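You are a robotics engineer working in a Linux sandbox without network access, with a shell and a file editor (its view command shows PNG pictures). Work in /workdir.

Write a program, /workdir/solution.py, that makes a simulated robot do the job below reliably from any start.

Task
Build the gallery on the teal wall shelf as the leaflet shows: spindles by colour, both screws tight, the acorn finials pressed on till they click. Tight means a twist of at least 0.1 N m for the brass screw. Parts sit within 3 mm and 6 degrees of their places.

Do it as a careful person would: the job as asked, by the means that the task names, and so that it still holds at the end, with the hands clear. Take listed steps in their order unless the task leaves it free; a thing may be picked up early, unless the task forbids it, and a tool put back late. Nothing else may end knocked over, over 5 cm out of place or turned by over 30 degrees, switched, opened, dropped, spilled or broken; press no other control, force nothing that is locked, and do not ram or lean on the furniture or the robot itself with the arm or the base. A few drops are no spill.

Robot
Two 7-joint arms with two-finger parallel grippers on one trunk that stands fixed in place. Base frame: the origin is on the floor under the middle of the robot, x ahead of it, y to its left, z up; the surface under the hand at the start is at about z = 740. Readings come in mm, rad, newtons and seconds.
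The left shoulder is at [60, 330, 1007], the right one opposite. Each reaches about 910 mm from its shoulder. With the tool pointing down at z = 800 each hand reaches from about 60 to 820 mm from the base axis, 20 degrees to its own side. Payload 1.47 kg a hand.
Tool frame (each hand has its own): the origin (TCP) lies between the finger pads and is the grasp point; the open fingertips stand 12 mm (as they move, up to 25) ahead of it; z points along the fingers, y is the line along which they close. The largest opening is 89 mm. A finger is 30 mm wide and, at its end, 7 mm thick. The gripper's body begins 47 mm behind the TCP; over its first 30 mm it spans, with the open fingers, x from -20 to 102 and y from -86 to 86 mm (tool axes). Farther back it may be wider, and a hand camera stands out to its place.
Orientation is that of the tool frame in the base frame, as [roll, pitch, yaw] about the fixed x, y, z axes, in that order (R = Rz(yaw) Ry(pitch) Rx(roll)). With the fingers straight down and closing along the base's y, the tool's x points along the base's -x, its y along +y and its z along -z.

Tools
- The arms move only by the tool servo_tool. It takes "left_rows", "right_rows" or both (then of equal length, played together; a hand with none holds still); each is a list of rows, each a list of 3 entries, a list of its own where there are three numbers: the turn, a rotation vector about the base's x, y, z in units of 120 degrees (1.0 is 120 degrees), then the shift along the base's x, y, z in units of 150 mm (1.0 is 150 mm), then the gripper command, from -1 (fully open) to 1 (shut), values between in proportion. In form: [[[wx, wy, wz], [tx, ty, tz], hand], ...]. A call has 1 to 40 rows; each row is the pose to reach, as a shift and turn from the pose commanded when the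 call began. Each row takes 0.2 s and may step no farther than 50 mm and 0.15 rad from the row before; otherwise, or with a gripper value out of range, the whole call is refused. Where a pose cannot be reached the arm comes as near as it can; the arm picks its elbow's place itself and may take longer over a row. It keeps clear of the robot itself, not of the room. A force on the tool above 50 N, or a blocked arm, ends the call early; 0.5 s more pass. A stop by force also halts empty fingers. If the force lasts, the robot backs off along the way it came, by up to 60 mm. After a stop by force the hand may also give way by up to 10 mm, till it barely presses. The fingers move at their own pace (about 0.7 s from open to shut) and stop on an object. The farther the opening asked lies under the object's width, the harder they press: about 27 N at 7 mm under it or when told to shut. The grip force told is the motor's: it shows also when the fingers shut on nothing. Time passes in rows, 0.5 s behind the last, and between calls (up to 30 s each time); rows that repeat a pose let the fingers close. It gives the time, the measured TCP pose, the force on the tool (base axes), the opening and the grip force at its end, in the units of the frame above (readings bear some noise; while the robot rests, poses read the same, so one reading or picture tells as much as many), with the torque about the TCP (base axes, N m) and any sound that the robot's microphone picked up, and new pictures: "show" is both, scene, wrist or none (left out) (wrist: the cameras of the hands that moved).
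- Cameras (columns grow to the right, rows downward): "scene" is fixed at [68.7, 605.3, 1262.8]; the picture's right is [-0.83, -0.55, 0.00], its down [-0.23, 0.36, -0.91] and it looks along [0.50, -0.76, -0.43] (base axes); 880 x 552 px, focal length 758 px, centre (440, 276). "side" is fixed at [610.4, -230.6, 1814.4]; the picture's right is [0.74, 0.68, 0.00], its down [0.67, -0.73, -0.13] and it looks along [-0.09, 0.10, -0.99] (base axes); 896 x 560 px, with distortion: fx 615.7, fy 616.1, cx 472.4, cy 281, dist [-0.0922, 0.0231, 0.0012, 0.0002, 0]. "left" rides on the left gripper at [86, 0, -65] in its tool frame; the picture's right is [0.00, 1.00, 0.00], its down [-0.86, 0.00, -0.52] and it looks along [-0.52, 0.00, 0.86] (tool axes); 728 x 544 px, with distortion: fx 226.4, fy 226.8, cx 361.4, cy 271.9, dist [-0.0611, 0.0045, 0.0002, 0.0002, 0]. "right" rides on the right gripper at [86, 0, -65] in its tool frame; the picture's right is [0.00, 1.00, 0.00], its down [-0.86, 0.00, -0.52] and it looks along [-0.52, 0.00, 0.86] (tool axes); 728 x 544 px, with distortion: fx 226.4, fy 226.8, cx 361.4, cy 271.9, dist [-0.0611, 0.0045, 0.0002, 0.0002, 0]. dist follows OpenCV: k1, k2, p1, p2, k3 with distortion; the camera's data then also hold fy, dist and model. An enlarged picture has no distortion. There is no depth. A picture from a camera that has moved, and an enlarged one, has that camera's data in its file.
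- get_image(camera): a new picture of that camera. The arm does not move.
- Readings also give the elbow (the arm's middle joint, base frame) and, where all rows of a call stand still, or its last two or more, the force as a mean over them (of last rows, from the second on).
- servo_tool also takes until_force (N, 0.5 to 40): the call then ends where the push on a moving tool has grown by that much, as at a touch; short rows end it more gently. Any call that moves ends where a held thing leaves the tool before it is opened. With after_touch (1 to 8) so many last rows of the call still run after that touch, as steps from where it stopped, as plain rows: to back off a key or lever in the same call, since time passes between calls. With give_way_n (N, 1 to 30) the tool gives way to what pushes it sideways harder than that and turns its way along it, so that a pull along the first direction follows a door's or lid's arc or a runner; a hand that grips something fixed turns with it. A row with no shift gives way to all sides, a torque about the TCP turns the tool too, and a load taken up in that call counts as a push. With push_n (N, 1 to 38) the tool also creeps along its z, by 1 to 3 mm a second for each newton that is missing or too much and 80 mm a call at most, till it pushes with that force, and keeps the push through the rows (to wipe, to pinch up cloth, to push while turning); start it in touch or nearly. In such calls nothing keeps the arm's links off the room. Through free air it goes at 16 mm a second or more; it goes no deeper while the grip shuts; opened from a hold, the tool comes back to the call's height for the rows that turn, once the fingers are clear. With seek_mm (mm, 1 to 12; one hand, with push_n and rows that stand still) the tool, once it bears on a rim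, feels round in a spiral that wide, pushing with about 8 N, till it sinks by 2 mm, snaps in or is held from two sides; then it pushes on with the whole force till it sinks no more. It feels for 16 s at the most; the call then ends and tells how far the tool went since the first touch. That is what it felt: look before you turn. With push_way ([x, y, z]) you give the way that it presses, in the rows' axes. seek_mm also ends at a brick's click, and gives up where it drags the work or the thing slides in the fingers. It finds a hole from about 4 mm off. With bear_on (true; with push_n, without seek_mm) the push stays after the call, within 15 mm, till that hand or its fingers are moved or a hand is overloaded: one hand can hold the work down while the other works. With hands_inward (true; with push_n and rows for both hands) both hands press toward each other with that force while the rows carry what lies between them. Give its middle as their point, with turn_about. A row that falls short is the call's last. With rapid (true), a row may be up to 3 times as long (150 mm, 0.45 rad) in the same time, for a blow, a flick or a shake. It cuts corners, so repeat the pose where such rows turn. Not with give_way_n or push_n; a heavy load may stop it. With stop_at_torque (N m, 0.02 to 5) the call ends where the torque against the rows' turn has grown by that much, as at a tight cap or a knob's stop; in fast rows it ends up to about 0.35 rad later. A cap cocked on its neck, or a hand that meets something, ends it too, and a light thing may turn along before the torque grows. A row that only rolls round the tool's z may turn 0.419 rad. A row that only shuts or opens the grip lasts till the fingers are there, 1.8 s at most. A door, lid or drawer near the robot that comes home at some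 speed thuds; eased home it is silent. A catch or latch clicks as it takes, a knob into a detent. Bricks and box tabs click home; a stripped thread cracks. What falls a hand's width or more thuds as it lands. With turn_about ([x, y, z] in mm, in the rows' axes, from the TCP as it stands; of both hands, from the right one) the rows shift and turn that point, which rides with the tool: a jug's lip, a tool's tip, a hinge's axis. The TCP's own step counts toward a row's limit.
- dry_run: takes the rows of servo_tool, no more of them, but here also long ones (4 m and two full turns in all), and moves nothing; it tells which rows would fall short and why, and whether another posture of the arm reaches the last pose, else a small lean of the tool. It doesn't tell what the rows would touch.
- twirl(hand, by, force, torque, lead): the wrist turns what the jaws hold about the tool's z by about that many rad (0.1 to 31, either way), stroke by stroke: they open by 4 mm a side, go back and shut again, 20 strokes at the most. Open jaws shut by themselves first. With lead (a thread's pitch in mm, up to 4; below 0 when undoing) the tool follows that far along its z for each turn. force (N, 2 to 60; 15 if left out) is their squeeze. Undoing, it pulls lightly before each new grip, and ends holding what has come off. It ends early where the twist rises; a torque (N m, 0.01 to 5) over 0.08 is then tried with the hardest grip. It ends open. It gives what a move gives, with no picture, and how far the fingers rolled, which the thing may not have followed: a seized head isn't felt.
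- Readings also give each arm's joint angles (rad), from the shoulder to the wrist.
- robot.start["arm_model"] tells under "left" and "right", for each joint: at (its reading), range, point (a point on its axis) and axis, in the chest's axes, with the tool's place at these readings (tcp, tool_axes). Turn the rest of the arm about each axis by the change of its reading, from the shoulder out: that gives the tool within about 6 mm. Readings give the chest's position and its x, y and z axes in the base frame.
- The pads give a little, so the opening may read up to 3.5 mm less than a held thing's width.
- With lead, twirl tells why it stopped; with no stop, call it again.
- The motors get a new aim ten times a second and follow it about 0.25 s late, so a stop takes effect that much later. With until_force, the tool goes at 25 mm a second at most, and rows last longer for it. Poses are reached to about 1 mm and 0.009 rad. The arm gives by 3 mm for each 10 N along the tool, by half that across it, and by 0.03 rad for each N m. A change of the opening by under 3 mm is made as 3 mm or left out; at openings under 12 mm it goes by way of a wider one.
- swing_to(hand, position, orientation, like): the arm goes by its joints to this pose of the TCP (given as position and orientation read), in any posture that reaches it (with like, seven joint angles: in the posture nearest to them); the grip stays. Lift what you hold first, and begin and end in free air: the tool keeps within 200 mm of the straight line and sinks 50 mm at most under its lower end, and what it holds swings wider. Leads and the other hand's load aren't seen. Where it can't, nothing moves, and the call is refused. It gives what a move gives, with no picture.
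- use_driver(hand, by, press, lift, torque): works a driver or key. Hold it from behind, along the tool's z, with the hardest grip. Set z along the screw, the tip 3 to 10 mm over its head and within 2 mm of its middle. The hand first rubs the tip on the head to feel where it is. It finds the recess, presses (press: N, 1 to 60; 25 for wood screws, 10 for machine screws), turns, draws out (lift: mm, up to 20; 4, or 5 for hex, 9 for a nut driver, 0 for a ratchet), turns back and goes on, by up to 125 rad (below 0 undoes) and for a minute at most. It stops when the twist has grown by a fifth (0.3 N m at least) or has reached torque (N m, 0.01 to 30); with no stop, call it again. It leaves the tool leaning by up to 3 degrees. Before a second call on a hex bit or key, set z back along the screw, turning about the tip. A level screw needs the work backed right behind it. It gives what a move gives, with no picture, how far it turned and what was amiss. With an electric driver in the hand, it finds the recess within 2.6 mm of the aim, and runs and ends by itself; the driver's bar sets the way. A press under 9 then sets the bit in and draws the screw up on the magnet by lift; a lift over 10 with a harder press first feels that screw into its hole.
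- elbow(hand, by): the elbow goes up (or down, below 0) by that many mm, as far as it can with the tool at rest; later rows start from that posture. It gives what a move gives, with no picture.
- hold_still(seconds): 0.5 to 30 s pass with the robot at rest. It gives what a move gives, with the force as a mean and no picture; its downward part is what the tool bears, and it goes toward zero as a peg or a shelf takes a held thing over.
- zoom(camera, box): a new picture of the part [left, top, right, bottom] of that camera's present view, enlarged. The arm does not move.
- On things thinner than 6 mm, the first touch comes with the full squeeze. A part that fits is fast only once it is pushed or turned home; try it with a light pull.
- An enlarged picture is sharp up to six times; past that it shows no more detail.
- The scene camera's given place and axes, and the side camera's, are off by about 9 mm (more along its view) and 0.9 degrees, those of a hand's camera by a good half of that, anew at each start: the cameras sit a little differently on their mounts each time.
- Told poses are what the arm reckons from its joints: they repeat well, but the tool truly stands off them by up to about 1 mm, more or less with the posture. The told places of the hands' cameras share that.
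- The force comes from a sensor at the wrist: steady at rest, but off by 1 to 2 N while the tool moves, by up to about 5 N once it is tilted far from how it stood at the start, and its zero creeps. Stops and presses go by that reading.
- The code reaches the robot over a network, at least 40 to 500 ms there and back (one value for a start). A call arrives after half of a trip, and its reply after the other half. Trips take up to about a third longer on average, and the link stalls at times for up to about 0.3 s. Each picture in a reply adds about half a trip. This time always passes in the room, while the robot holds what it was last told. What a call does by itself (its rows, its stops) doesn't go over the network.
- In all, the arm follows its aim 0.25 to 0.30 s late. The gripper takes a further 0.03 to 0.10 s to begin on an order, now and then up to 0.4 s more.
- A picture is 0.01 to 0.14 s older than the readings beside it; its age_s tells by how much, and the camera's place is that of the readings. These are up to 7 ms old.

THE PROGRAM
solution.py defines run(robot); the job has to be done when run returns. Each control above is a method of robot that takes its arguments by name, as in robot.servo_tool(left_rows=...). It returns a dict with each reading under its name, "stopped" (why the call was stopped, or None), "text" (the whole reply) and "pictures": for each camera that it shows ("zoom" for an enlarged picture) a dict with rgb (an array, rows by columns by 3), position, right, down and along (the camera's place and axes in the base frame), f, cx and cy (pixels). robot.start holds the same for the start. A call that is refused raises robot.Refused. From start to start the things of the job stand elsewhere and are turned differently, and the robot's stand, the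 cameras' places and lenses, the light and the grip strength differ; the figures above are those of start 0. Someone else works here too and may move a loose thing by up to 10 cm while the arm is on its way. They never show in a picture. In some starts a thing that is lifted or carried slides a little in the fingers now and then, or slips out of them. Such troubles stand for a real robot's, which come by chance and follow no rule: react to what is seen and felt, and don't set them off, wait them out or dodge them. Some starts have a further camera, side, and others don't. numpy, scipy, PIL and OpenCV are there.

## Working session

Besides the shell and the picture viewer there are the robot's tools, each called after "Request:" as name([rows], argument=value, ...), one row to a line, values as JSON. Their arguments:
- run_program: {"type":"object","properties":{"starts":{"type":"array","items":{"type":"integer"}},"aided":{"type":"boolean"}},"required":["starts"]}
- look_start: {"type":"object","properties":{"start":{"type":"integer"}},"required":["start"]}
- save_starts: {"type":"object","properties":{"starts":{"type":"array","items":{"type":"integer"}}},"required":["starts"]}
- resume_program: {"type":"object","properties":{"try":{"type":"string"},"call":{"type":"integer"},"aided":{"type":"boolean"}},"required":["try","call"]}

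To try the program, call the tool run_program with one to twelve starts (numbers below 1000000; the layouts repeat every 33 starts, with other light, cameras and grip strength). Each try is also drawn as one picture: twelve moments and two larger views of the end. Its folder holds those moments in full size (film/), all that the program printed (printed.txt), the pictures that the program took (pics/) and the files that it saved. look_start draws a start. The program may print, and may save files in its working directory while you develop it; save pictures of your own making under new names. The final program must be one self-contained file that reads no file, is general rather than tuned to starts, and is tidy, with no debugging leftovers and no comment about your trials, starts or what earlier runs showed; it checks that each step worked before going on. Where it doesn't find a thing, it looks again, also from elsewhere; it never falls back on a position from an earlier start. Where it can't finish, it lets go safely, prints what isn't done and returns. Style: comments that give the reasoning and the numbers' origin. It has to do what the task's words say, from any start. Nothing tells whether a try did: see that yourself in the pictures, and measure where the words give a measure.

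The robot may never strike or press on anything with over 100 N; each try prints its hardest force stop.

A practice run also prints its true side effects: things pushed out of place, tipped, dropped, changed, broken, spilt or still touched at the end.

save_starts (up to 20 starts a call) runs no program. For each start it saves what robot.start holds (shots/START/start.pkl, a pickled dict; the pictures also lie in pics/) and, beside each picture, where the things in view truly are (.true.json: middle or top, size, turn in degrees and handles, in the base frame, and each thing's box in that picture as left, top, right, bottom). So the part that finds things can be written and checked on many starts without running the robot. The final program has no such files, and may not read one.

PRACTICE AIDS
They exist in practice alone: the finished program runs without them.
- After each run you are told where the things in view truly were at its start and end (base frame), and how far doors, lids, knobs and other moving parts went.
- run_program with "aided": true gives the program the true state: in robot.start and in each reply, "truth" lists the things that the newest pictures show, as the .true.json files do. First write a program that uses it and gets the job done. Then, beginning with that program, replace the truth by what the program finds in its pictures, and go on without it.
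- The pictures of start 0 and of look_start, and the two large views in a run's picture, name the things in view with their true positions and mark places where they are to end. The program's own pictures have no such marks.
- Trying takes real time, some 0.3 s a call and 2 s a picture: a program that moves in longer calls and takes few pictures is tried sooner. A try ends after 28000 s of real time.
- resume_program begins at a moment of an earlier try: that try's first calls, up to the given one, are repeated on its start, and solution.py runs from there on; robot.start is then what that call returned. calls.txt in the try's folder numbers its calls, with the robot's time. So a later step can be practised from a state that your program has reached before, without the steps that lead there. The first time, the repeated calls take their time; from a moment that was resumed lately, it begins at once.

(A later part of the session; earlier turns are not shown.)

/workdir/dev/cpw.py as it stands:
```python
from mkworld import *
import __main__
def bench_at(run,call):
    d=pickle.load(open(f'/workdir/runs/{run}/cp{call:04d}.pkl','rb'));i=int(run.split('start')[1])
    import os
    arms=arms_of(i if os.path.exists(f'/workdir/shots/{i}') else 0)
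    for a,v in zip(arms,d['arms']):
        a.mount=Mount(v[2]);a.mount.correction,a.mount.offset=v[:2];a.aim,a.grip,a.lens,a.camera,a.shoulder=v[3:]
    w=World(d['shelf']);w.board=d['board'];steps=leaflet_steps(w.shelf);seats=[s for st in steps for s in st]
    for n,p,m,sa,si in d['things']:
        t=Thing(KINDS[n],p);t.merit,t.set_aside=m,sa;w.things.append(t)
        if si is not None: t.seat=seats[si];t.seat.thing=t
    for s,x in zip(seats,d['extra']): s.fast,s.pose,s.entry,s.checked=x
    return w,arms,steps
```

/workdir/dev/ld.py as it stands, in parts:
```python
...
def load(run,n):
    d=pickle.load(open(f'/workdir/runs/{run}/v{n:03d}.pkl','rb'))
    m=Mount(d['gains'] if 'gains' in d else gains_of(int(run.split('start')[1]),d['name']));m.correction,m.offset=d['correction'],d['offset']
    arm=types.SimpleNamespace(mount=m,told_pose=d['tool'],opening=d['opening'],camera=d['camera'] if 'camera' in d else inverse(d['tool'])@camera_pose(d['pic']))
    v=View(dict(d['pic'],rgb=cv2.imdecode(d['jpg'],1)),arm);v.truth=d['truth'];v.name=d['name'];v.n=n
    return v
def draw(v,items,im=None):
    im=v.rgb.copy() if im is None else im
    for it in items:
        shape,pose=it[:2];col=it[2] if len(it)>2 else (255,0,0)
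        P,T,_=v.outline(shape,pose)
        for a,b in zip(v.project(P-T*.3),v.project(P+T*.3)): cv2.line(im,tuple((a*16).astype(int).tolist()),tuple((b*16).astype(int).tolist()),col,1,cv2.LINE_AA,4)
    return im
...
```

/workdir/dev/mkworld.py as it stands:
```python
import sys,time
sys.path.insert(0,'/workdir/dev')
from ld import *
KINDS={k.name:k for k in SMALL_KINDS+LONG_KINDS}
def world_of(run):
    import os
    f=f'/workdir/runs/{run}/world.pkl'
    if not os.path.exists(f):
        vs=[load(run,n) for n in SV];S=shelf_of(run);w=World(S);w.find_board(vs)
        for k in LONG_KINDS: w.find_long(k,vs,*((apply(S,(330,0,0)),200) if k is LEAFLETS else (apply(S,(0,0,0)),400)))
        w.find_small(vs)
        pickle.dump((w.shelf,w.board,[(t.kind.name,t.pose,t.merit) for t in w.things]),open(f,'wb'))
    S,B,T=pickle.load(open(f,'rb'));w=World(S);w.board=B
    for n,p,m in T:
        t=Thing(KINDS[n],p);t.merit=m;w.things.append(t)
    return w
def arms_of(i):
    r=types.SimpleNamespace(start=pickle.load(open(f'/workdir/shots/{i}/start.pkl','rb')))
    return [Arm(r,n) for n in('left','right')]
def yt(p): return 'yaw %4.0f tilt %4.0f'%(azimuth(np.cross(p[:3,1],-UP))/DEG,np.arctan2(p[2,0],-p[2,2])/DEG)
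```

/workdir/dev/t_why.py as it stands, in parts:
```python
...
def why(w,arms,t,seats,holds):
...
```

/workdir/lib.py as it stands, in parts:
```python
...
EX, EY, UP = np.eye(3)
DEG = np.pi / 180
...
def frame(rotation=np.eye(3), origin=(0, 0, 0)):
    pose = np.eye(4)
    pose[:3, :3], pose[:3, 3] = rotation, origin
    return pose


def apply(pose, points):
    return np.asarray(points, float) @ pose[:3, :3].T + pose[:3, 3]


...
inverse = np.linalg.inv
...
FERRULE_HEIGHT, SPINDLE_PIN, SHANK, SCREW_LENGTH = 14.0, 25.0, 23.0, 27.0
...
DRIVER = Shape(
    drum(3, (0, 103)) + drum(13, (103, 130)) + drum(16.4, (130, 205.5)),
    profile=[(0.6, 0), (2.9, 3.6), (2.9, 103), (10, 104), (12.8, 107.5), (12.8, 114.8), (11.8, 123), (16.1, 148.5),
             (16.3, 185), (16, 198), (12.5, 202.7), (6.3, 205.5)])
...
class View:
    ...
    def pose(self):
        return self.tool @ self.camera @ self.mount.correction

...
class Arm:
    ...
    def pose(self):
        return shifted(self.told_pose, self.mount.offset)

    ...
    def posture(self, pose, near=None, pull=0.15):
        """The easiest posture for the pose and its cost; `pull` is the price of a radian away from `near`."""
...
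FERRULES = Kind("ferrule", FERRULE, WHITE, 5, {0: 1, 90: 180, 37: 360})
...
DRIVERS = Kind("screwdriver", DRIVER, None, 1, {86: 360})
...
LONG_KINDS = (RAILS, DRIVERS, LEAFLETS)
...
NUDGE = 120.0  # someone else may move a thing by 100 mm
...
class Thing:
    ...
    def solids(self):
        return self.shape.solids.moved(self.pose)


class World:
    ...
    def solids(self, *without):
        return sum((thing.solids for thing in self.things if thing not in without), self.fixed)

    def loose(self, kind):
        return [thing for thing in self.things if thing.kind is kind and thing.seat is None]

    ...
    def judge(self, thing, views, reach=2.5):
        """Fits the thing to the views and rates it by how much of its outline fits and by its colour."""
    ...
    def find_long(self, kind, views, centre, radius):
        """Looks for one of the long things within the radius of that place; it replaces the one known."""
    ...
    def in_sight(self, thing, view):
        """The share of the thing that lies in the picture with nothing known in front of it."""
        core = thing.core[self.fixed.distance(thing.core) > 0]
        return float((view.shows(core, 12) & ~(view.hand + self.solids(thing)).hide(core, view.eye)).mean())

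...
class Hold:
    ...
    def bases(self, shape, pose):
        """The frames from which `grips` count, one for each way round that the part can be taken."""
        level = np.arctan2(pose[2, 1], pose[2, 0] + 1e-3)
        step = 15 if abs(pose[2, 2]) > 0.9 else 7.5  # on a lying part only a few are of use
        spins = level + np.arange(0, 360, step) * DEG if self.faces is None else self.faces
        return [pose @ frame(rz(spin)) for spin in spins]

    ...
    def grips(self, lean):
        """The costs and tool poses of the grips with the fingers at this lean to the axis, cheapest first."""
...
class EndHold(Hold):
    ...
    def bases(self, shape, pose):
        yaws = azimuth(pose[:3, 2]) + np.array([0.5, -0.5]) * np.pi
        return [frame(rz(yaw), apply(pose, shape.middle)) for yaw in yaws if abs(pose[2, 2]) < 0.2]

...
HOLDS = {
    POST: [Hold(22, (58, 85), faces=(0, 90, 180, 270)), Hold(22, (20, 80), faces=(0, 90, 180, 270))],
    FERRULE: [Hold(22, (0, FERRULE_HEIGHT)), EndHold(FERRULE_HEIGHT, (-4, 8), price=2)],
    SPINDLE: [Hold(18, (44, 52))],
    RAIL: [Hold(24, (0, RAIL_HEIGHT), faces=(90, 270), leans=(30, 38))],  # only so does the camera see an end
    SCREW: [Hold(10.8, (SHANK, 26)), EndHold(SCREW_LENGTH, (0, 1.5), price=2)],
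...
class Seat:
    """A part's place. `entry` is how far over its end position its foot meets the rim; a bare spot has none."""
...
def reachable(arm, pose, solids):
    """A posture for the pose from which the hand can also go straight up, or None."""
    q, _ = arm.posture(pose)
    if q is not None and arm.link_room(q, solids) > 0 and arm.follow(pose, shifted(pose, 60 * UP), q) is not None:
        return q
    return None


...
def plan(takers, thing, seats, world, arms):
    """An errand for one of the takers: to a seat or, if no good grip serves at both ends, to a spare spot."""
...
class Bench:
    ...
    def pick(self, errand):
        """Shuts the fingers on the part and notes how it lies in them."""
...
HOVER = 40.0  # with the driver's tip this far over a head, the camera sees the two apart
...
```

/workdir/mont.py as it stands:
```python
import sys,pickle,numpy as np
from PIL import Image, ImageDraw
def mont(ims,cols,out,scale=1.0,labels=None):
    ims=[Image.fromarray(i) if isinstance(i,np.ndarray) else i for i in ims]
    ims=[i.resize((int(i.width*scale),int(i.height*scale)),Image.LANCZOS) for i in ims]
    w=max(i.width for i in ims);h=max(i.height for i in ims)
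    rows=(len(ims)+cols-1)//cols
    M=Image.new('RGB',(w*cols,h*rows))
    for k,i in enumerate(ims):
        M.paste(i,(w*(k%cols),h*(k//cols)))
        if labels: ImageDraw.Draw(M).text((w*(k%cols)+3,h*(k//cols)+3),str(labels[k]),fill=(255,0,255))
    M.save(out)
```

```bash
cd /workdir; cat src/f_world.py
```

```text
# ---------------------------------------------------------------------------------------------
# What is where
# ---------------------------------------------------------------------------------------------

class Kind:
    """A sort of thing: its shape, its colour, how many there are, and how it can rest.

    `rests` gives in degrees each tilt, and the turn about the vertical after which it looks the same again.
    """

    def __init__(self, name, shape, colour, count, rests):
        self.name, self.shape, self.colour, self.count = name, shape, colour, count
        self.rests = [(tilt * DEG, period * DEG) for tilt, period in rests.items()]

    def resting(self, tilt, yaw, place):
        """The pose with the thing's middle over the place and its lowest point at the place's height."""
        pose = frame(rz(yaw) @ ry(tilt))
        middle, lowest = apply(pose, self.shape.middle), apply(pose, self.shape.points)[:, 2].min()
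        return shifted(pose, place - np.r_[middle[:2], lowest])


# Colours are log tones after the white balance, as a middle and a spread, read off the parts under
# many lights. The ferrule also rests aslant on the board's edge.
CREAM = (0.02, -0.11, 0.4), (0.08, 0.13, 0.27)
WHITE = (-0.02, 0.04, 0.4), (0.1, 0.15, 0.2)
BRASS = (0.31, -1.12, 0), (0.17, 0.5, 9), (0.03, -0.3, 0.4), (0.15, 0.3, 0.15)
FERRULES = Kind("ferrule", FERRULE, WHITE, 5, {0: 1, 90: 180, 37: 360})
POSTS = Kind("post", POST, CREAM, 2, {0: 90, 90: 360})
FINIALS = Kind("finial", FINIAL, CREAM, 2, {0: 1, 95: 360, 68: 360, 122: 360})
SCREWS = Kind("screw", SCREW, BRASS, 2, {0: 1, 83: 360, 60: 360, 106: 360})
BLUE = Kind("blue spindle", SPINDLE, ((-0.12, 0.32, 0), (0.17, 0.19, 9)), 2, {0: 1, 90: 360})
ORANGE = Kind("orange spindle", SPINDLE, ((0.52, -0.35, 0), (0.16, 0.15, 9)), 2, {0: 1, 90: 360})
YELLOW = Kind("yellow spindle", SPINDLE, ((0.2, -0.92, 0), (0.13, 0.4, 9)), 1, {0: 1, 90: 360})
SMALL_KINDS = (POSTS, BLUE, ORANGE, YELLOW, FERRULES, FINIALS, SCREWS)
RAILS = Kind("rail", RAIL, ((0.28, -0.4, 0), (0.09, 0.14, 9)), 1, {0: 180})
DRIVERS = Kind("screwdriver", DRIVER, None, 1, {86: 360})
LEAFLETS = Kind("leaflet", LEAFLET, None, 1, {30: 360})
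LONG_KINDS = (RAILS, DRIVERS, LEAFLETS)
LIKELY = 1.0  # a merit; a part well seen rates 3 to 7
TABLE_LEDGE = 30.0  # the table's front edge is this far from the board's
NUDGE = 120.0  # someone else may move a thing by 100 mm


def look_alikes(colours):
    """The small kinds that may show one of these colours; the light can make cream and white alike."""
    colours = colours | ({CREAM, WHITE} if colours & {CREAM, WHITE} else set())
    return [kind for kind in SMALL_KINDS if kind.colour in colours]


class Thing:
    def __init__(self, kind, pose, askew=False):
        self.kind, self.shape, self.pose = kind, kind.shape, pose
        self.askew = askew  # whether it is caught on the rim of a seat, and so may stand at any tilt
        self.share = self.merit = 0.0  # how well the pictures bear it out
        self.seat = None  # where it has been built in
        self.set_aside = False  # whether it has been put down on a spare spot

    @property
    def sure(self):
        """Chance likenesses in wood, shadow and other things bear out up to 0.85 of an outline."""
        return self.share > 0.88 and self.merit > 2 * LIKELY

    @property
    def middle(self):
        return apply(self.pose, self.shape.middle)

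    @property
    def core(self):
        return apply(self.pose, self.shape.core)

    @property
    def top(self):
        return apply(self.pose, self.shape.points)[:, 2].max()

    @property
    def solids(self):
        return self.shape.solids.moved(self.pose)


class World:
    """The table, the board, the shelf and the things about them, as far as the pictures have shown them."""

    def __init__(self, shelf):
        self.shelf, self.board, self.things = shelf, None, []
        self.board_top = shelf[2, 3] - SHELF_HEIGHT
        self.table = self.board_top - BOARD_THICKNESS

    @property
    def fixed(self):
        table = box((250, 1500), (-1500, 1500), (self.table - 200, self.table))
        return table + BOARD.solids.moved(self.board) + SHELF.solids.moved(self.shelf)

    def solids(self, *without):
        return sum((thing.solids for thing in self.things if thing not in without), self.fixed)

    def loose(self, kind):
        return [thing for thing in self.things if thing.kind is kind and thing.seat is None]

    def beyond_board(self, point):
        """How far outside the board's edge the point lies; below 0 over the board."""
        return float((np.abs(apply(inverse(self.board), point)[:2]) - BOARD.high[:2]).max())

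    def floors(self, kind, tilt, point):
        """The heights on which a thing with its middle about there could rest at that tilt."""
        beyond, slack = self.beyond_board(point), 0.7 * kind.shape.radius
        if apply(inverse(self.board), point)[0] < BOARD.low[0] - TABLE_LEDGE - slack:
            return []
        if abs(np.sin(2 * tilt)) > 0.4:  # aslant: leaning on the board's edge, its lower end on the table
            return [self.table] if -slack < beyond < 2 * slack else []
        if tilt == 0 and kind.shape is SPINDLE:  # it hangs in its rack by the collar
            return [self.board_top + 1.2] * (beyond < 0)
        floors = [self.table] * (beyond > -slack) + [self.board_top] * (beyond < slack)
        if tilt > 0 or kind.shape in (FERRULE, FINIAL):  # the others stand only in the holes of blocks and shelf
            fixed = self.fixed
            over = (np.abs(fixed.local(point[None])[:, 0, :2]) < fixed.halves[:, :2]).all(1)
            tops = (fixed.poses[:, 2, 3] + fixed.halves[:, 2])[over]
            floors += [top for top in tops if self.board_top + 5 < top < self.board_top + 30]
        return floors

    def can_rest(self, thing):
        """Whether the pose is a possible one: not inside the board or a block, nor hanging in the air."""
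        points = apply(thing.pose, thing.shape.points)
        in_hole = thing.pose[2, 2] > 0.99 and thing.shape in (POST, SPINDLE, SCREW)
        if not in_hole and (self.fixed.distance(thing.core) < -1.5).mean() > 0.15:
            return False
        if points[:, 2].min() > self.table + 5:
            return self.beyond_board(thing.middle) < 4
        gap = BOARD.solids.moved(self.board).distance(points).min()
        aslant = abs(thing.pose[2, 2] * np.linalg.norm(thing.pose[2, :2])) > 0.2
        return -3.5 < gap < (3.5 if aslant else np.inf)

    @staticmethod
    def spread(thing):
        """How far a first guess at a resting thing may be off: little in height and tilt, unless it leans."""
        aslant = abs(thing.pose[2, 2] * np.linalg.norm(thing.pose[2, :2])) > 0.2 and thing.kind is not LEAFLETS
        return (4, 4, 0.6, 0.1, 0.1, 0.3) if aslant or thing.askew else (4, 4, 0.15, 0.005, 0.005, 0.3)

    def find_board(self, views):
        centre = shifted(self.shelf, -SHELF_HEIGHT * UP)
        guesses = [centre @ frame(rz(yaw), (0, 0, -BOARD_THICKNESS)) for yaw in np.arange(-10, 10.1, 0.5) * DEG]
        _, pose = Plan(views, centre[:3, 3], 560, 3).search(BOARD, guesses, 100, pieces=200)[0]
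        for reach in (5, 2):
            pose = fit(BOARD, pose, views, (5, 5, 0.01, 1e-4, 1e-4, 0.02), reach)
        if agreement(BOARD, pose, views, tolerance=0.9)[0] < 0.4:
            raise Trouble("the board was not seen")
        self.board = pose

    def judge(self, thing, views, reach=2.5):
        """Fits the thing to the views and rates it by how much of its outline fits and by its colour."""
        others = self.solids(thing).near(thing.middle, thing.shape.radius + 100)
        thing.pose = fit(thing.shape, thing.pose, views, self.spread(thing), reach, others=others)
        thing.share, length = agreement(thing.shape, thing.pose, views, others, tolerance=0.42)
        inside, around = self.colour_fit(thing.kind, thing.pose, views, others)
        # Where the outline fits only so-so, it counts against the thing if its colour goes on beyond it.
        colour = max(inside - around * np.clip(12 * (1 - thing.share), 0.5, 2), 0.02 * inside)
        thing.merit = 1.25 * max(thing.share - 0.55, 0.03 * thing.share) * np.sqrt(min(length, 150)) * colour ** 0.7
        log_thing(thing, length, colour)
        return thing

    @staticmethod
    def colour_fit(kind, pose, views, others):
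        """How well the kind's colour is found within the outline, and around it."""
        if kind.colour is None:
            return 1.0, 0.0
        core, fits = apply(pose, kind.shape.core), []
        for view in views:
            shown = core[view.shows(core) & ~(view.hand + others).hide(core, view.eye)]
            if len(shown) > 3:
                inside = likeness(sample(view.tone, view.project(shown)[None])[0], kind.colour)
                pixels = view.project(apply(pose, kind.shape.points))
                ways = rz(np.arange(32) * np.pi / 16)[:, :2, 0]
                halo = pixels[(pixels @ ways.T).argmax(0)] + 3 * view.scale(core[0]) * ways
                halo = np.vstack([halo + share * (np.roll(halo, 1, 0) - halo) for share in (0, 0.25, 0.5, 0.75)])
                lengths = np.tile(np.linalg.norm(halo[:32] - np.roll(halo[:32], 1, 0), axis=1), 4)
                outside = np.average(likeness(sample(view.tone, halo[None])[0], kind.colour), weights=lengths)
                fits.append((np.percentile(inside, 78), outside))
        return max(fits, default=(0.0, 0.0))

    def seeds(self, view, kind):
        """Pixels about which the picture has a patch of this kind's colour."""
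        scale = view.f / (view.eye[2] - self.board_top)
        like = likeness(view.tone, kind.colour)
        patch = cv2.GaussianBlur(like, (0, 0), 3 * scale) - 0.7 * cv2.GaussianBlur(like, (0, 0), 12 * scale)
        peaks = (patch >= cv2.dilate(patch, np.ones((int(20 * scale),) * 2))) & (patch > 0.17)
        return np.argwhere(peaks)[:, ::-1].astype(float)

    def identify(self, view, pixel, kinds):
        """The thing of one of these kinds that best explains the picture about that pixel, if any does."""
        trials = []
        for kind in kinds:
            shape, radius = kind.shape, 0.8 * kind.shape.radius
            for tilt, period in kind.rests:
                rise = apply(kind.resting(tilt, 0, np.zeros(3)), shape.middle)[2]
                for floor in self.floors(kind, tilt, view.onto(pixel[None], self.board_top + rise)[0]):
                    centre = view.onto(pixel[None], floor + rise)[0]
                    plan = Plan([view], centre, radius + 1.3 * shape.radius, 1.0)
                    if plan.strength.max((1, 2)).min() < 0.3:  # every part has clear edges in most directions
                        continue
                    first = kind.resting(tilt, 0, centre - rise * UP)
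                    guesses = [turned(first, yaw * UP, centre) for yaw in np.arange(0, period, 4 / min(shape.radius, 30))]
                    found = [(score, Thing(kind, pose)) for score, pose in plan.search(shape, guesses, radius, kind.colour)]
                    found = [(score, thing) for score, thing in found[:12] if score > 0.15 and self.can_rest(thing)]
                    other_way = [f for f in found if f[1].pose[:2, 2] @ found[0][1].pose[:2, 2] < 0]
                    trials += found[:1] + other_way[:1]
        judged = [self.judge(thing, [view]) for _, thing in sorted(trials, key=lambda trial: -trial[0])[:6]]
        return max(filter(self.can_rest, judged), key=lambda thing: thing.merit, default=None)

    def find_small(self, views):
        """Adds the small things that the views show for sure and that are not known yet; gives the doubtful ones."""
        seeds = []
        for view, kind in itertools.product(views, SMALL_KINDS):
            pixels = self.seeds(view, kind)
            for pixel, point in zip(pixels, view.onto(pixels, self.board_top)):
                # Steep sights come first, and brass last, for a post's insert looks like a screw's head.
                seeds.append((angle_between(view.eye - point, UP) + 2 * (kind is SCREWS), view, pixel, point, kind))
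        tried, doubtful = [], []
        for _, view, pixel, point, kind in sorted(seeds, key=lambda seed: seed[0]):
            known = sum((thing.solids.grown(3) for thing in self.things), view.hand)
            if known.hide(point[None] - 5 * unit(view.eye - point), view.eye)[0]:
                continue
            if any(other is view and np.linalg.norm(point - place) < 8 for other, place in tried):
                continue
            tried.append((view, point))
            near = {seed[4].colour for seed in seeds if seed[1] is view and np.linalg.norm(seed[3] - point) < 12}
            thing = self.identify(view, pixel, look_alikes(near))
            if thing is not None and self.has_room_for(thing):
                (self.things if thing.sure else doubtful).append(thing)
        return sorted(doubtful, key=lambda thing: -thing.merit)

    def lacks(self, kind):
        return sum(thing.kind is kind for thing in self.things) < kind.count

    def second_look(self, thing, close_up, kinds):
        """What a close-up shows at the place of a thing that is not among the known ones, or None."""
        found = [self.judge(Thing(thing.kind, thing.pose, thing.askew), [close_up]),
                 self.identify(close_up, close_up.project(thing.middle), kinds)]
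        best = max(filter(None, found), key=lambda other: other.merit)
        best.set_aside = thing.set_aside
        log('second look', thing.kind.name, thing.middle, '%.1f' % thing.merit, '->', best.kind.name, best.middle, best.pose[:3, 2], '%.1f' % best.merit, np.array(best.debug))
        return best if best.share > 0.68 and best.merit > LIKELY and self.has_room_for(best) else None

    def has_room_for(self, thing):
        return all((other.solids.distance(thing.core) < 0).mean() < 0.15 for other in self.things)

    def find_long(self, kind, views, centre, radius):
        """Looks for one of the long things within the radius of that place; it replaces the one known."""
        floor = self.table if kind is LEAFLETS else self.board_top
        place = np.r_[centre[:2], floor]
        (tilt, period), = kind.rests
        yaws = np.arange(0, period, 3.5 / kind.shape.radius)
        if kind is LEAFLETS:  # it faces the robot, and the board's long edges must not pass for its foot
            plan = Plan(views, place, radius + kind.shape.radius, 2.5, BOARD.solids.moved(self.board).grown(8))
            yaws = yaws[yaws < np.pi / 2] - np.pi / 4
        else:
            plan = Plan(views, place + 16 * UP, radius + kind.shape.radius, 2.5)
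        found = plan.search(kind.shape, [kind.resting(tilt, yaw, place) for yaw in yaws], radius, kind.colour)
        old = self.loose(kind)
        self.things = [thing for thing in self.things if thing not in old]
        # A long thing's sides fit wherever it is slid along them, so it is tried a little to both ends as well.
        along = np.eye(3)[np.argmax(kind.shape.high - kind.shape.low)]
        poses = [pose @ frame(origin=slide * along) for _, pose in found[:2] for slide in (0, -4, 4)]
        best = max((self.judge(self.judge(Thing(kind, pose), views, 4), views) for pose in poses + [t.pose for t in old]),
                   key=lambda thing: thing.share)
        self.things += [best] if best.share > 0.5 else old

    def in_sight(self, thing, view):
        """The share of the thing that lies in the picture with nothing known in front of it."""
        core = thing.core[self.fixed.distance(thing.core) > 0]
        return float((view.shows(core, 12) & ~(view.hand + self.solids(thing)).hide(core, view.eye)).mean())

    def observe(self, view, enlarge, effort):
        """Checks the loose things that the view takes in, and adds what is new in it.

        Doubts are settled by close-ups, which `enlarge` takes about a place; `effort` limits those of new things.
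        """
        def settle(thing, kinds):
            thing = self.second_look(thing, enlarge(thing.middle, thing.shape.radius + 15), kinds)
            self.things += [thing] if thing else []

        for thing in [thing for thing in self.things if thing.seat is None]:
            sight = self.in_sight(thing, view)
            if thing.kind in LONG_KINDS:
                if sight > 0.3 and self.judge(thing, [view]).share < 0.7:
                    self.find_long(thing.kind, [view], thing.middle, NUDGE)
            elif sight > 0.85 and not self.judge(thing, [view], 4).sure:
                self.things.remove(thing)
                settle(thing, [thing.kind])
        for thing in self.find_small([view]):
            kinds = look_alikes({thing.kind.colour})
            if effort and any(map(self.lacks, kinds)) and self.has_room_for(thing):
                settle(thing, kinds)
                effort -= 1
```

```bash
cd /workdir/dev; cat > t_dv.py <<'E'
from cpw import *
from t_why import why
import time
w,arms,steps=bench_at('024_start1',237)
d=w.loose(DRIVERS)[0];print(d.middle,d.pose[:3,3],d.pose[:3,2],w.board_top)
for o in w.things:
    if o.seat is None: print(o.kind.name,apply(inverse(w.shelf),o.middle).round(),o.pose[:3,2].round(2))
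f=w.loose(FERRULES)[0]
hook = Seat(DRIVERS, frame(origin=f.middle - 3 * UP), FERRULE_HEIGHT / 2 + 3, HOVER)
why(w,arms,d,[hook],HOLDS[DRIVER])
hold=HOLDS[DRIVER][0]
for arm in arms:
  for lean in (68*DEG,75*DEG):
    for base in hold.bases(DRIVER,d.pose):
        tool=base@hold.grips(lean)[1][0]
        if abs(tool[2,1])<0.6 and tool[2,2]<0:
            q,c=arm.posture(tool)
            print(arm.name,round(lean/DEG),tool[:3,3],tool[:3,2],'skew %.2f'%tool[2,1],'x %.2f'%tool[2,0],c,None if q is None else reachable(arm,tool,w.solids(d)) is not None)
E
python3 t_dv.py
```

```text
[ 823.06 -263.27  762.33] [ 823.72 -160.76  755.38] [-0.01 -1.    0.07] 749.58595316261
rail [-112.   -0.  -13.] [-0.  0.  1.]
screwdriver [ 115. -285.   -7.] [-0.01 -1.    0.07]
leaflet [ 246. -110.  100.] [ 0.5  -0.01  0.87]
ferrule [139. -84. -13.] [-0.  0.  1.]
finial [  73. -293.  -10.] [ 0.96 -0.28 -0.09]
blue spindle [-93. 294.  27.] [-0.  0.  1.]
finial [ -48. -382.  -10.] [-0.91  0.4  -0.09]
orange spindle [-23. 325.  27.] [-0.  0.  1.]
screw [ -41. -272.  -16.] [0.56 0.82 0.12]
orange spindle [-93. 241.  27.] [0. 0. 1.]
blue spindle [-23. 270.  27.] [0. 0. 1.]
screw [ -60. -229.  -16.] [-0.93  0.36  0.12]
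yellow spindle [-93. 351.  27.] [0. 0. 1.]
right Hold lean 68 picks 1 places 7 high 534 534 room (np.float64(1.5), 258, 1, (np.float64(15.0), np.float64(26.0), np.float64(23.0))) pick 2.871621805198263 place 0.9983232637931423
right Hold lean 75 picks 1 places 7 high 523 523 room (np.float64(1.8), 108, 1, (np.float64(12.0), np.float64(26.0), np.float64(24.0))) pick 2.190429067657279 place 1.2673674505170132
left 68 [ 827.64 -318.84  774.67] [-0.46  0.32 -0.83] skew 0.50 x -0.26 inf None
left 68 [ 826.48 -318.8   775.24] [-0.35  0.32 -0.88] skew 0.38 x -0.28 inf None
left 68 [ 825.26 -318.76  775.66] [-0.24  0.31 -0.92] skew 0.26 x -0.30 inf None
left 68 [ 823.99 -318.73  775.91] [-0.12  0.31 -0.94] skew 0.13 x -0.31 inf None
left 68 [ 822.7  -318.72  775.99] [ 0.    0.31 -0.95] skew 0.00 x -0.31 inf None
left 68 [ 821.41 -318.72  775.91] [ 0.12  0.31 -0.94] skew -0.13 x -0.31 inf None
left 68 [ 820.14 -318.73  775.66] [ 0.24  0.31 -0.92] skew -0.26 x -0.30 inf None
left 68 [ 818.91 -318.75  775.24] [ 0.36  0.31 -0.88] skew -0.38 x -0.28 inf None
left 68 [ 817.75 -318.78  774.67] [ 0.47  0.32 -0.83] skew -0.50 x -0.26 inf None
left 75 [ 827.86 -317.59  774.94] [-0.48  0.2  -0.85] skew 0.50 x -0.16 inf None
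left 75 [ 826.65 -317.54  775.54] [-0.37  0.2  -0.91] skew 0.38 x -0.17 inf None
left 75 [ 825.37 -317.5   775.97] [-0.25  0.2  -0.95] skew 0.26 x -0.18 inf None
left 75 [ 824.05 -317.48  776.23] [-0.12  0.19 -0.97] skew 0.13 x -0.19 inf None
left 75 [ 822.71 -317.46  776.32] [ 0.    0.19 -0.98] skew 0.00 x -0.19 inf None
left 75 [ 821.36 -317.46  776.23] [ 0.13  0.19 -0.97] skew -0.13 x -0.19 inf None
left 75 [ 820.04 -317.47  775.97] [ 0.25  0.19 -0.95] skew -0.26 x -0.18 inf None
left 75 [ 818.76 -317.49  775.54] [ 0.37  0.2  -0.91] skew -0.38 x -0.17 inf None
left 75 [ 817.56 -317.52  774.94] [ 0.48  0.2  -0.85] skew -0.50 x -0.16 inf None
right 68 [ 827.64 -318.84  774.67] [-0.46  0.32 -0.83] skew 0.50 x -0.26 inf None
right 68 [ 826.48 -318.8   775.24] [-0.35  0.32 -0.88] skew 0.38 x -0.28 inf None
right 68 [ 825.26 -318.76  775.66] [-0.24  0.31 -0.92] skew 0.26 x -0.30 inf None
right 68 [ 823.99 -318.73  775.91] [-0.12  0.31 -0.94] skew 0.13 x -0.31 inf None
right 68 [ 822.7  -318.72  775.99] [ 0.    0.31 -0.95] skew 0.00 x -0.31 inf None
right 68 [ 821.41 -318.72  775.91] [ 0.12  0.31 -0.94] skew -0.13 x -0.31 inf None
right 68 [ 820.14 -318.73  775.66] [ 0.24  0.31 -0.92] skew -0.26 x -0.30 0.7119184575934756 True
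right 68 [ 818.91 -318.75  775.24] [ 0.36  0.31 -0.88] skew -0.38 x -0.28 0.5276750485232685 True
right 68 [ 817.75 -318.78  774.67] [ 0.47  0.32 -0.83] skew -0.50 x -0.26 0.5179969701440843 True
right 75 [ 827.86 -317.59  774.94] [-0.48  0.2  -0.85] skew 0.50 x -0.16 inf None
right 75 [ 826.65 -317.54  775.54] [-0.37  0.2  -0.91] skew 0.38 x -0.17 inf None
right 75 [ 825.37 -317.5   775.97] [-0.25  0.2  -0.95] skew 0.26 x -0.18 inf None
right 75 [ 824.05 -317.48  776.23] [-0.12  0.19 -0.97] skew 0.13 x -0.19 inf None
right 75 [ 822.71 -317.46  776.32] [ 0.    0.19 -0.98] skew 0.00 x -0.19 inf None
right 75 [ 821.36 -317.46  776.23] [ 0.13  0.19 -0.97] skew -0.13 x -0.19 inf None
right 75 [ 820.04 -317.47  775.97] [ 0.25  0.19 -0.95] skew -0.26 x -0.18 0.5589038078483982 True
right 75 [ 818.76 -317.49  775.54] [ 0.37  0.2  -0.91] skew -0.38 x -0.17 0.4650795966075255 True
right 75 [ 817.56 -317.52  774.94] [ 0.48  0.2  -0.85] skew -0.50 x -0.16 0.4301877273223058 True
```

```bash
cd /workdir/dev; sed -n 258,275p ../runs/024_start1/log.txt | cut -c1-220; cat > t_dv.py <<'E'
from cpw import *
from t_why import why
import time
for c in (237,244,250,256):
  w,arms,steps=bench_at('024_start1',c)
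  d=w.loose(DRIVERS)[0];print(d.middle,d.pose[:3,3],d.pose[:3,2],w.board_top)
  f=w.loose(FERRULES)[0]
  hook = Seat(DRIVERS, frame(origin=f.middle - 3 * UP), FERRULE_HEIGHT / 2 + 3, HOVER)
  e=plan(arms,d,[hook],w,arms);print(e and (e.cost,e.pick[:3,3]))
  why(w,arms,d,[hook],HOLDS[DRIVER])
E
python3 t_dv.py
```

```text
[237  454.4] seat [  1.   106.58] [-0.05 -0.38 -0.27] [-0.65  0.06 -1.08]
[237  454.4] SEATED? ferrule 1.00 [ 0.19  0.38 -0.15] [ 0.    0.08 -0.04]
[237  454.4] CHECKPOINT 237 6 cpu 118
[238  461.7]    r servo_tool 2  p [707.7  21.8 868.8] yaw -135 tilt -30 w 30.0 0.0 F [-0.1  0.3  0.5] T [-0.1   0.01 -0.02] q [0.47 0.72 0.01 1.48 0.34 0.46 2.56]  
[239  466.6]    r servo_tool 21  p [784.6 -74.5 871.7] yaw 16 tilt 19 w 30.0 0.0 F [-0.5  0.3  1. ] T [-0.09 -0.03 -0.02] q [ 0.19  0.97  0.29  0.99 -0.32  0.88  0.21]  
[241  467.9] view 57 right f 413
[241  467.9] TOW [847.28 -61.91 756.59] [-17.36 -98.48   0.  ]
[242  499.7]    r servo_tool 4  p [ 856.1 -150.2  866.7] yaw 15 tilt 31 w 30.0 0.1 F [-0.4  0.8  1.1] T [-0.13  0.01 -0.05] q [ 0.04  1.07  0.33  0.94 -0.37  0.63  0.1 ]  
[244  500.9] view 58 right f 428
[244  500.9] TROUBLE no screwdriver is found that can be gripped 
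[244  500.9] CHECKPOINT 244 6 cpu 193
[245  519.3]    r servo_tool 4  p [784.9 -74.1 871.8] yaw 15 tilt 19 w 30.0 0.1 F [ 0.1 -0.1  0.3] T [-0.02  0.04  0.  ] q [ 0.18  0.98  0.32  0.98 -0.35  0.9   0.22]  
[247  520.5] view 59 right f 413
[247  520.5] TOW [847.36 -62.34 756.61] [-13.89 -78.78   0.  ]
[248  552.1]    r servo_tool 3  p [ 856.5 -149.8  867.7] yaw 16 tilt 31 w 30.0 0.2 F [-0.6  0.7  1.1] T [-0.13 -0.02 -0.07] q [ 0.05  1.08  0.33  0.92 -0.34  0.65  0.08]  
[250  553.4] view 60 right f 429
[250  553.4] TROUBLE no screwdriver is found that can be gripped 
[250  553.4] CHECKPOINT 250 6 cpu 266
[ 823.06 -263.27  762.33] [ 823.72 -160.76  755.38] [-0.01 -1.    0.07] 749.58595316261
(np.float64(3.457796518174292), array([ 818.34, -318.77,  782.37]))
right Hold lean 68 picks 1 places 7 high 534 534 room (np.float64(1.5), 258, 1, (np.float64(15.0), np.float64(26.0), np.float64(23.0))) pick 2.871621805198263 place 0.9983232637931423
right Hold lean 75 picks 1 places 7 high 523 523 room (np.float64(1.8), 108, 1, (np.float64(12.0), np.float64(26.0), np.float64(24.0))) pick 2.190429067657279 place 1.2673674505170132
[ 900.26 -143.85  762.69] [ 887.73 -245.58  755.52] [0.12 0.99 0.07] 749.58595316261
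None
[ 900.26 -143.85  762.69] [ 887.73 -245.58  755.52] [0.12 0.99 0.07] 749.58595316261
None
[ 900.26 -143.85  762.69] [ 887.73 -245.58  755.52] [0.12 0.99 0.07] 749.58595316261
None
```

```bash
cd /workdir/dev; cat > t_dv.py <<'E'
from cpw import *
from ld import *
from mont import mont
w,arms,steps=bench_at('024_start1',237)
d=w.loose(DRIVERS)[0]
ims=[]
for n in (57,58):
    v=load('024_start1',n)
    print('sight',w.in_sight(d,v),'share',w.judge(Thing(DRIVERS,d.pose),[v]).debug)
    w2,_,_=bench_at('024_start1',244);d2=w2.loose(DRIVERS)[0]
    print('false',w2.in_sight(d2,v),w2.judge(Thing(DRIVERS,d2.pose),[v]).debug)
    ims.append(draw(v,[(DRIVER,d.pose),(DRIVER,d2.pose,(0,255,0))]))
mont(ims,2,'/workdir/pics/m.png',1)
E
python3 t_dv.py
```

```text
sight 0.4583333333333333 share (np.float64(0.9955659442871235), np.float64(42.356625352517824), np.float64(1.0))
false 0.0 (0.0, 0.0, np.float64(1.0))
sight 0.4583333333333333 share (np.float64(0.9707537694651255), np.float64(135.31803288448884), np.float64(1.0))
false 0.0 (0.0, 0.0, np.float64(1.0))
```

View /workdir/pics/m.png

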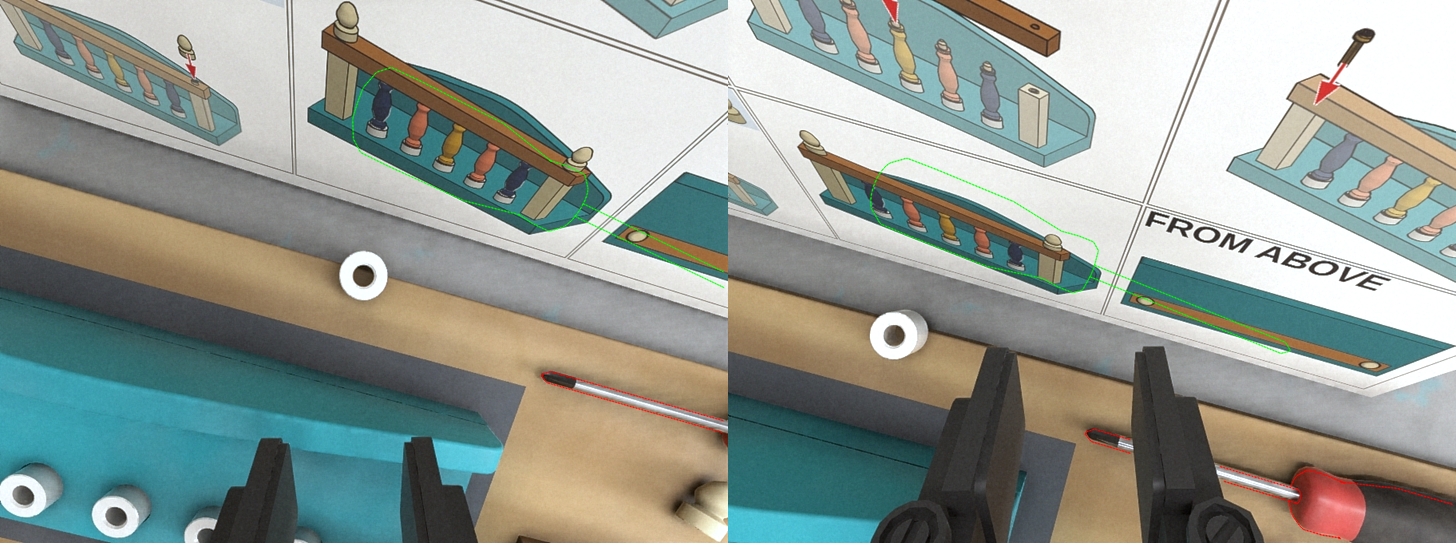

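```bash
cd /workdir/dev; cat > t_dv.py <<'E'
from cpw import *
from ld import *
w,arms,steps=bench_at('024_start1',237)
v=load('024_start1',57)
for t in list(w.things):
    if t.seat is None and t.kind in LONG_KINDS:
        s=w.in_sight(t,v);p=t.pose
        print(t.kind.name,s,t.middle, w.judge(t,[v]).debug if s>0.3 else '',t.middle)
        if s>.3 and t.share<.7:
            w.find_long(t.kind,[v],t.middle,NUDGE);n=w.loose(t.kind)[0];print('->',n.middle,n.debug)
E
python3 t_dv.py
```

```text
rail 0.0 [595.65  21.8  756.99]  [595.65  21.8  756.99]
screwdriver 0.4583333333333333 [ 823.06 -263.27  762.33] (np.float64(0.6233566674062607), np.float64(193.48378214532815), np.float64(1.0)) [ 823.03 -262.53  762.32]
-> [ 900.26 -143.85  762.69] (np.float64(0.6604642742937082), np.float64(71.31897318091961), np.float64(1.0))
leaflet 0.15056818181818182 [953.69 -87.83 869.18]  [953.69 -87.83 869.18]
```

```bash
cd /workdir/dev; grep -n -E "no screwdriver|inspect screwdriver" ../runs/024_start1[02]/log.txt | cut -c1-170; ls ../runs/024_start1[02]/cp* | tr '\n' ' ' | sed 's#../runs/024_start##g'
```

```text
../runs/024_start10/log.txt:844:[803 1368.3] TROUBLE no screwdriver is found that can be gripped 
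../runs/024_start10/log.txt:850:[809 1378.2] inspect screwdriver [ 774.06 -364.63  763.27] [-0.01 -1.    0.06] [  0.99 465.65   1.  ] moved [-0.28  0.19 -0.12]
../runs/024_start10/log.txt:1018:[939 1586.5] inspect screwdriver [ 774.89 -364.03  763.39] [-0.03 -1.    0.06] [  0.99 462.33   1.  ] moved [-0.66  1.05 -0.1 ]
../runs/024_start10/log.txt:1134:[1027 1728.0] inspect screwdriver [ 773.51 -375.75  763.34] [-0.01 -1.    0.06] [  0.99 466.72   1.  ] moved [ -1.65 -10.68  -0.17]
../runs/024_start10/log.txt:1159:[1046 1768.5] inspect screwdriver [ 774.66 -364.59  763.34] [-0.02 -1.    0.07] [  0.99 462.46   1.  ] moved [-0.63  0.62 -1.08]
../runs/024_start10/log.txt:1185:[1066 1811.2] inspect screwdriver [ 774.76 -364.14  763.61] [-0.   -1.    0.06] [  0.99 466.09   1.  ] moved [-0.7   0.6   0.39]
../runs/024_start10/log.txt:1211:[1086 1851.7] inspect screwdriver [ 773.12 -363.96  762.97] [-0.   -1.    0.06] [  0.99 465.83   1.  ] moved [-1.7   1.17 -0.08]
../runs/024_start10/log.txt:1237:[1106 1893.7] inspect screwdriver [ 775.1  -364.45  762.83] [-0.02 -1.    0.06] [  0.99 462.54   1.  ] moved [-0.96  0.71 -0.07]
../runs/024_start10/log.txt:1266:[1131 1944.7] inspect screwdriver [ 782.12 -365.86  763.26] [ 0.04 -1.    0.06] [  0.99 463.3    1.  ] moved [-0.51 -0.59 -0.13]
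../runs/024_start10/log.txt:1291:[1150 1985.7] inspect screwdriver [ 775.53 -364.59  762.79] [-0.01 -1.    0.06] [  0.98 466.43   1.  ] moved [ 0.58  0.52 -0.07]
../runs/024_start12/log.txt:277:[254  539.6] inspect screwdriver [ 773.93 -312.54  761.61] [-0.   -1.    0.06] [  0.98 470.6    1.  ] moved [ 0.14 -0.53 -0.14]
../runs/024_start12/log.txt:884:[833 1665.7] inspect screwdriver [ 771.42 -312.79  760.97] [ 0.01 -1.    0.05] [  0.96 472.39   1.  ] moved [-0.12 -1.17 -0.07]
../runs/024_start12/log.txt:1067:[972 1920.9] inspect screwdriver [ 770.81 -311.9   762.11] [-0.   -1.    0.06] [  0.94 469.93   1.  ] moved [-1.46  1.13 -0.36]
../runs/024_start12/log.txt:1233:[1102 2168.3] inspect screwdriver [ 770.89 -308.23  762.12] [-0.02 -1.    0.07] [  0.97 467.79   1.  ] moved [-1.63  4.4  -2.01]
../runs/024_start12/log.txt:1262:[1128 2223.3] inspect screwdriver [ 770.58 -309.02  761.89] [-0.02 -1.    0.05] [  0.98 462.66   1.  ] moved [ 0.58  0.39 -0.13]
../runs/024_start12/log.txt:1310:[1166 2298.7] inspect screwdriver [ 771.52 -312.27  761.83] [-0.   -1.    0.06] [  0.99 463.19   1.  ] moved [-0.3   0.3   0.68]
10/cp0075.pkl 10/cp0102.pkl 10/cp0131.pkl 10/cp0160.pkl 10/cp0188.pkl 10/cp0212.pkl 10/cp0240.pkl 10/cp0268.pkl 10/cp0296.pkl 10/cp0323.pkl 10/cp0350.pkl 10/cp0377.pkl 10/cp0405.pkl 10/cp0419.pkl 10/cp0455.pkl 10/cp0486.pkl 10/cp0533.pkl 10/cp0664.pkl 10/cp0795.pkl 10/cp0803.pkl 10/cp0936.pkl 10/cp1024.pkl 10/cp1043.pkl 10/cp1063.pkl 10/cp1083.pkl 10/cp1103.pkl 10/cp1125.pkl 10/cp1147.pkl 10/cp1167.pkl 10/cp1185.pkl 10/cp1215.pkl 10/cp1245.pkl 10/cp1273.pkl 10/cp1326.pkl 10/cp1357.pkl 10/cp1384.pkl 10/cp1411.pkl 10/cp1437.pkl 10/cp1464.pkl 12/cp0074.pkl 12/cp0100.pkl 12/cp0127.pkl 12/cp0158.pkl 12/cp0186.pkl 12/cp0216.pkl 12/cp0244.pkl 12/cp0290.pkl 12/cp0301.pkl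 12/cp0327.pkl 12/cp0355.pkl 12/cp0381.pkl 12/cp0408.pkl 12/cp0435.pkl 12/cp0464.pkl 12/cp0478.pkl 12/cp0501.pkl 12/cp0535.pkl 12/cp0563.pkl 12/cp0694.pkl 12/cp0826.pkl 12/cp0967.pkl 12/cp1095.pkl 12/cp1102.pkl 12/cp1166.pkl 12/cp1193.pkl 12/cp1221.pkl 
```

```bash
cd /workdir; grep -n -E "TROUBLE|inspect|plan |approach|second look|search|TOW" runs/024_start18/log.txt | tail -32 | cut -c1-190; echo; grep -n -E "TROUBLE|inspect|plan |approach|second look|search|TOW" runs/024_start7/log.txt | tail -14 | cut -c1-190
```

```text
469:[404  738.8] second look yellow spindle [615.07 221.75 795.84] 5.4 -> yellow spindle [614.99 221.88 795.87] [0. 0. 1.] 5.2 [  0.98 160.56   0.7 ]
470:[404  738.8] inspect yellow spindle [614.99 221.88 795.87] [0. 0. 1.] [  0.98 160.56   0.7 ] moved [-0.03 -0.04  0.04]
471:[404  738.8] plan right Hold 2.7 [612.77 220.07 809.24] yaw 39 tilt 15 30 -> [ 707.83 -127.85  755.1 ] yaw 75 tilt 15
473:[405  741.4] TROUBLE the right hand cannot get there 
478:[410  750.5] second look yellow spindle [615.07 221.96 795.88] 5.5 -> yellow spindle [615.06 222.15 795.91] [0. 0. 1.] 5.2 [  0.98 161.62   0.7 ]
479:[410  750.5] inspect yellow spindle [615.06 222.15 795.91] [0. 0. 1.] [  0.98 161.62   0.7 ] moved [0.07 0.26 0.04]
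480:[410  750.5] plan right Hold 2.7 [613.02 220.12 809.28] yaw 45 tilt 15 30 -> [ 707.83 -127.85  755.1 ] yaw 75 tilt 15
482:[411  752.9] TROUBLE the right hand cannot get there 
487:[416  761.7] second look yellow spindle [615.14 221.96 795.92] 5.6 -> yellow spindle [615.05 222.19 795.84] [0. 0. 1.] 4.9 [  0.97 162.71   0.68]
488:[416  761.7] inspect yellow spindle [615.05 222.19 795.84] [0. 0. 1.] [  0.97 162.71   0.68] moved [-0.01  0.04 -0.07]
489:[416  761.7] plan right Hold 2.7 [612.75 220.44 809.21] yaw 38 tilt 15 30 -> [ 707.83 -127.85  755.1 ] yaw 75 tilt 15
491:[417  764.0] TROUBLE the right hand cannot get there 
496:[422  772.5] second look yellow spindle [614.96 222.01 795.84] 5.6 -> yellow spindle [614.87 222.16 795.83] [0. 0. 1.] 5.3 [  0.99 158.32   0.71]
497:[422  772.5] inspect yellow spindle [614.87 222.16 795.83] [0. 0. 1.] [  0.99 158.32   0.71] moved [-0.17 -0.03 -0.  ]
498:[422  772.5] plan right Hold 2.6 [612.63 220.36 809.21] yaw 39 tilt 15 30 -> [ 707.83 -127.85  755.1 ] yaw 75 tilt 15
500:[423  774.9] TROUBLE the right hand cannot get there 
505:[428  783.3] second look yellow spindle [615.08 222.06 795.84] 5.7 -> yellow spindle [615.07 222.26 795.83] [0. 0. 1.] 5.0 [  0.96 162.75   0.73]
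506:[428  783.3] inspect yellow spindle [615.07 222.26 795.83] [0. 0. 1.] [  0.96 162.75   0.73] moved [ 0.2  0.1 -0. ]
507:[428  783.3] plan right Hold 2.6 [613.01 220.25 809.2 ] yaw 44 tilt 15 30 -> [ 707.83 -127.85  755.1 ] yaw 75 tilt 15
509:[429  785.6] TROUBLE the right hand cannot get there 
514:[434  794.0] second look yellow spindle [615.17 221.86 795.84] 5.6 -> yellow spindle [615.08 222.1  795.84] [0. 0. 1.] 5.0 [  0.98 162.73   0.69]
515:[434  794.0] inspect yellow spindle [615.08 222.1  795.84] [0. 0. 1.] [  0.98 162.73   0.69] moved [ 0.01 -0.16  0.01]
516:[434  794.0] plan right Hold 2.7 [612.87 220.26 809.21] yaw 40 tilt 15 30 -> [ 707.83 -127.85  755.1 ] yaw 75 tilt 15
518:[435  796.4] TROUBLE the right hand cannot get there 
523:[440  805.7] second look yellow spindle [615.3  221.95 795.85] 5.5 -> yellow spindle [615.13 222.14 795.88] [0. 0. 1.] 5.1 [  0.98 162.7    0.7 ]
524:[440  805.7] inspect yellow spindle [615.13 222.14 795.88] [0. 0. 1.] [  0.98 162.7    0.7 ] moved [0.05 0.04 0.04]
525:[440  805.7] plan right Hold 2.6 [613.03 220.18 809.25] yaw 44 tilt 15 30 -> [ 707.83 -127.85  755.1 ] yaw 75 tilt 15
527:[441  808.2] TROUBLE the right hand cannot get there 
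532:[446  816.9] second look yellow spindle [615.11 222.   795.88] 5.4 -> yellow spindle [615.01 222.15 795.91] [0. 0. 1.] 5.0 [  0.98 163.89   0.69]
533:[446  816.9] inspect yellow spindle [615.01 222.15 795.91] [0. 0. 1.] [  0.98 163.89   0.69] moved [-0.12  0.01  0.04]
534:[446  816.9] plan right Hold 2.6 [612.92 220.19 809.29] yaw 44 tilt 15 30 -> [ 707.83 -127.85  755.1 ] yaw 75 tilt 15
536:[447  819.2] TROUBLE the right hand cannot get there 

369:[325  565.3] inspect ferrule [ 795.18 -203.29  756.25] [ 0. -0.  1.] [  1.   168.46   0.91] moved [-0.1  -0.11  0.  ]
370:[325  565.3] plan right Hold 5.4 [ 799.27 -203.89  781.37] yaw 172 tilt -15 34 -> [657.85 -39.77 766.25] yaw -105 tilt -15
375:[330  574.8] approach [ 795.18 -203.29  756.25] [ 0. -0.  1.] 0.0 0.0
376:[330  574.8] TROUBLE the ferrule is not under the fingers 
382:[336  585.9] second look ferrule [ 795.15 -203.24  756.25] 6.4 -> ferrule [ 795.13 -203.09  756.27] [-0.  0.  1.] 6.4 [  1.   168.49   0.9 ]
383:[336  585.9] inspect ferrule [ 795.13 -203.09  756.27] [-0.  0.  1.] [  1.   168.49   0.9 ] moved [-0.05  0.2   0.02]
384:[336  585.9] plan right Hold 5.7 [ 799.27 -203.2   781.39] yaw 178 tilt -15 34 -> [657.85 -39.77 766.25] yaw -105 tilt -15
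390:[342  595.0] approach [ 795.13 -203.09  756.27] [-0.  0.  1.] 0.0 0.0
391:[342  595.0] TROUBLE the ferrule is not under the fingers 
397:[348  607.2] second look ferrule [ 795.05 -203.13  756.27] 6.7 -> ferrule [ 795.09 -203.03  756.26] [ 0. -0.  1.] 6.4 [  1.   168.37   0.9 ]
398:[348  607.2] inspect ferrule [ 795.09 -203.03  756.26] [ 0. -0.  1.] [  1.   168.37   0.9 ] moved [-0.04  0.06 -0.  ]
399:[348  607.2] plan right Hold 5.8 [ 799.23 -203.01  781.38] yaw -180 tilt -15 34 -> [657.85 -39.77 766.25] yaw -105 tilt -15
404:[353  617.2] approach [ 795.09 -203.03  756.26] [ 0. -0.  1.] 0.0 0.0
405:[353  617.2] TROUBLE the ferrule is not under the fingers 
```

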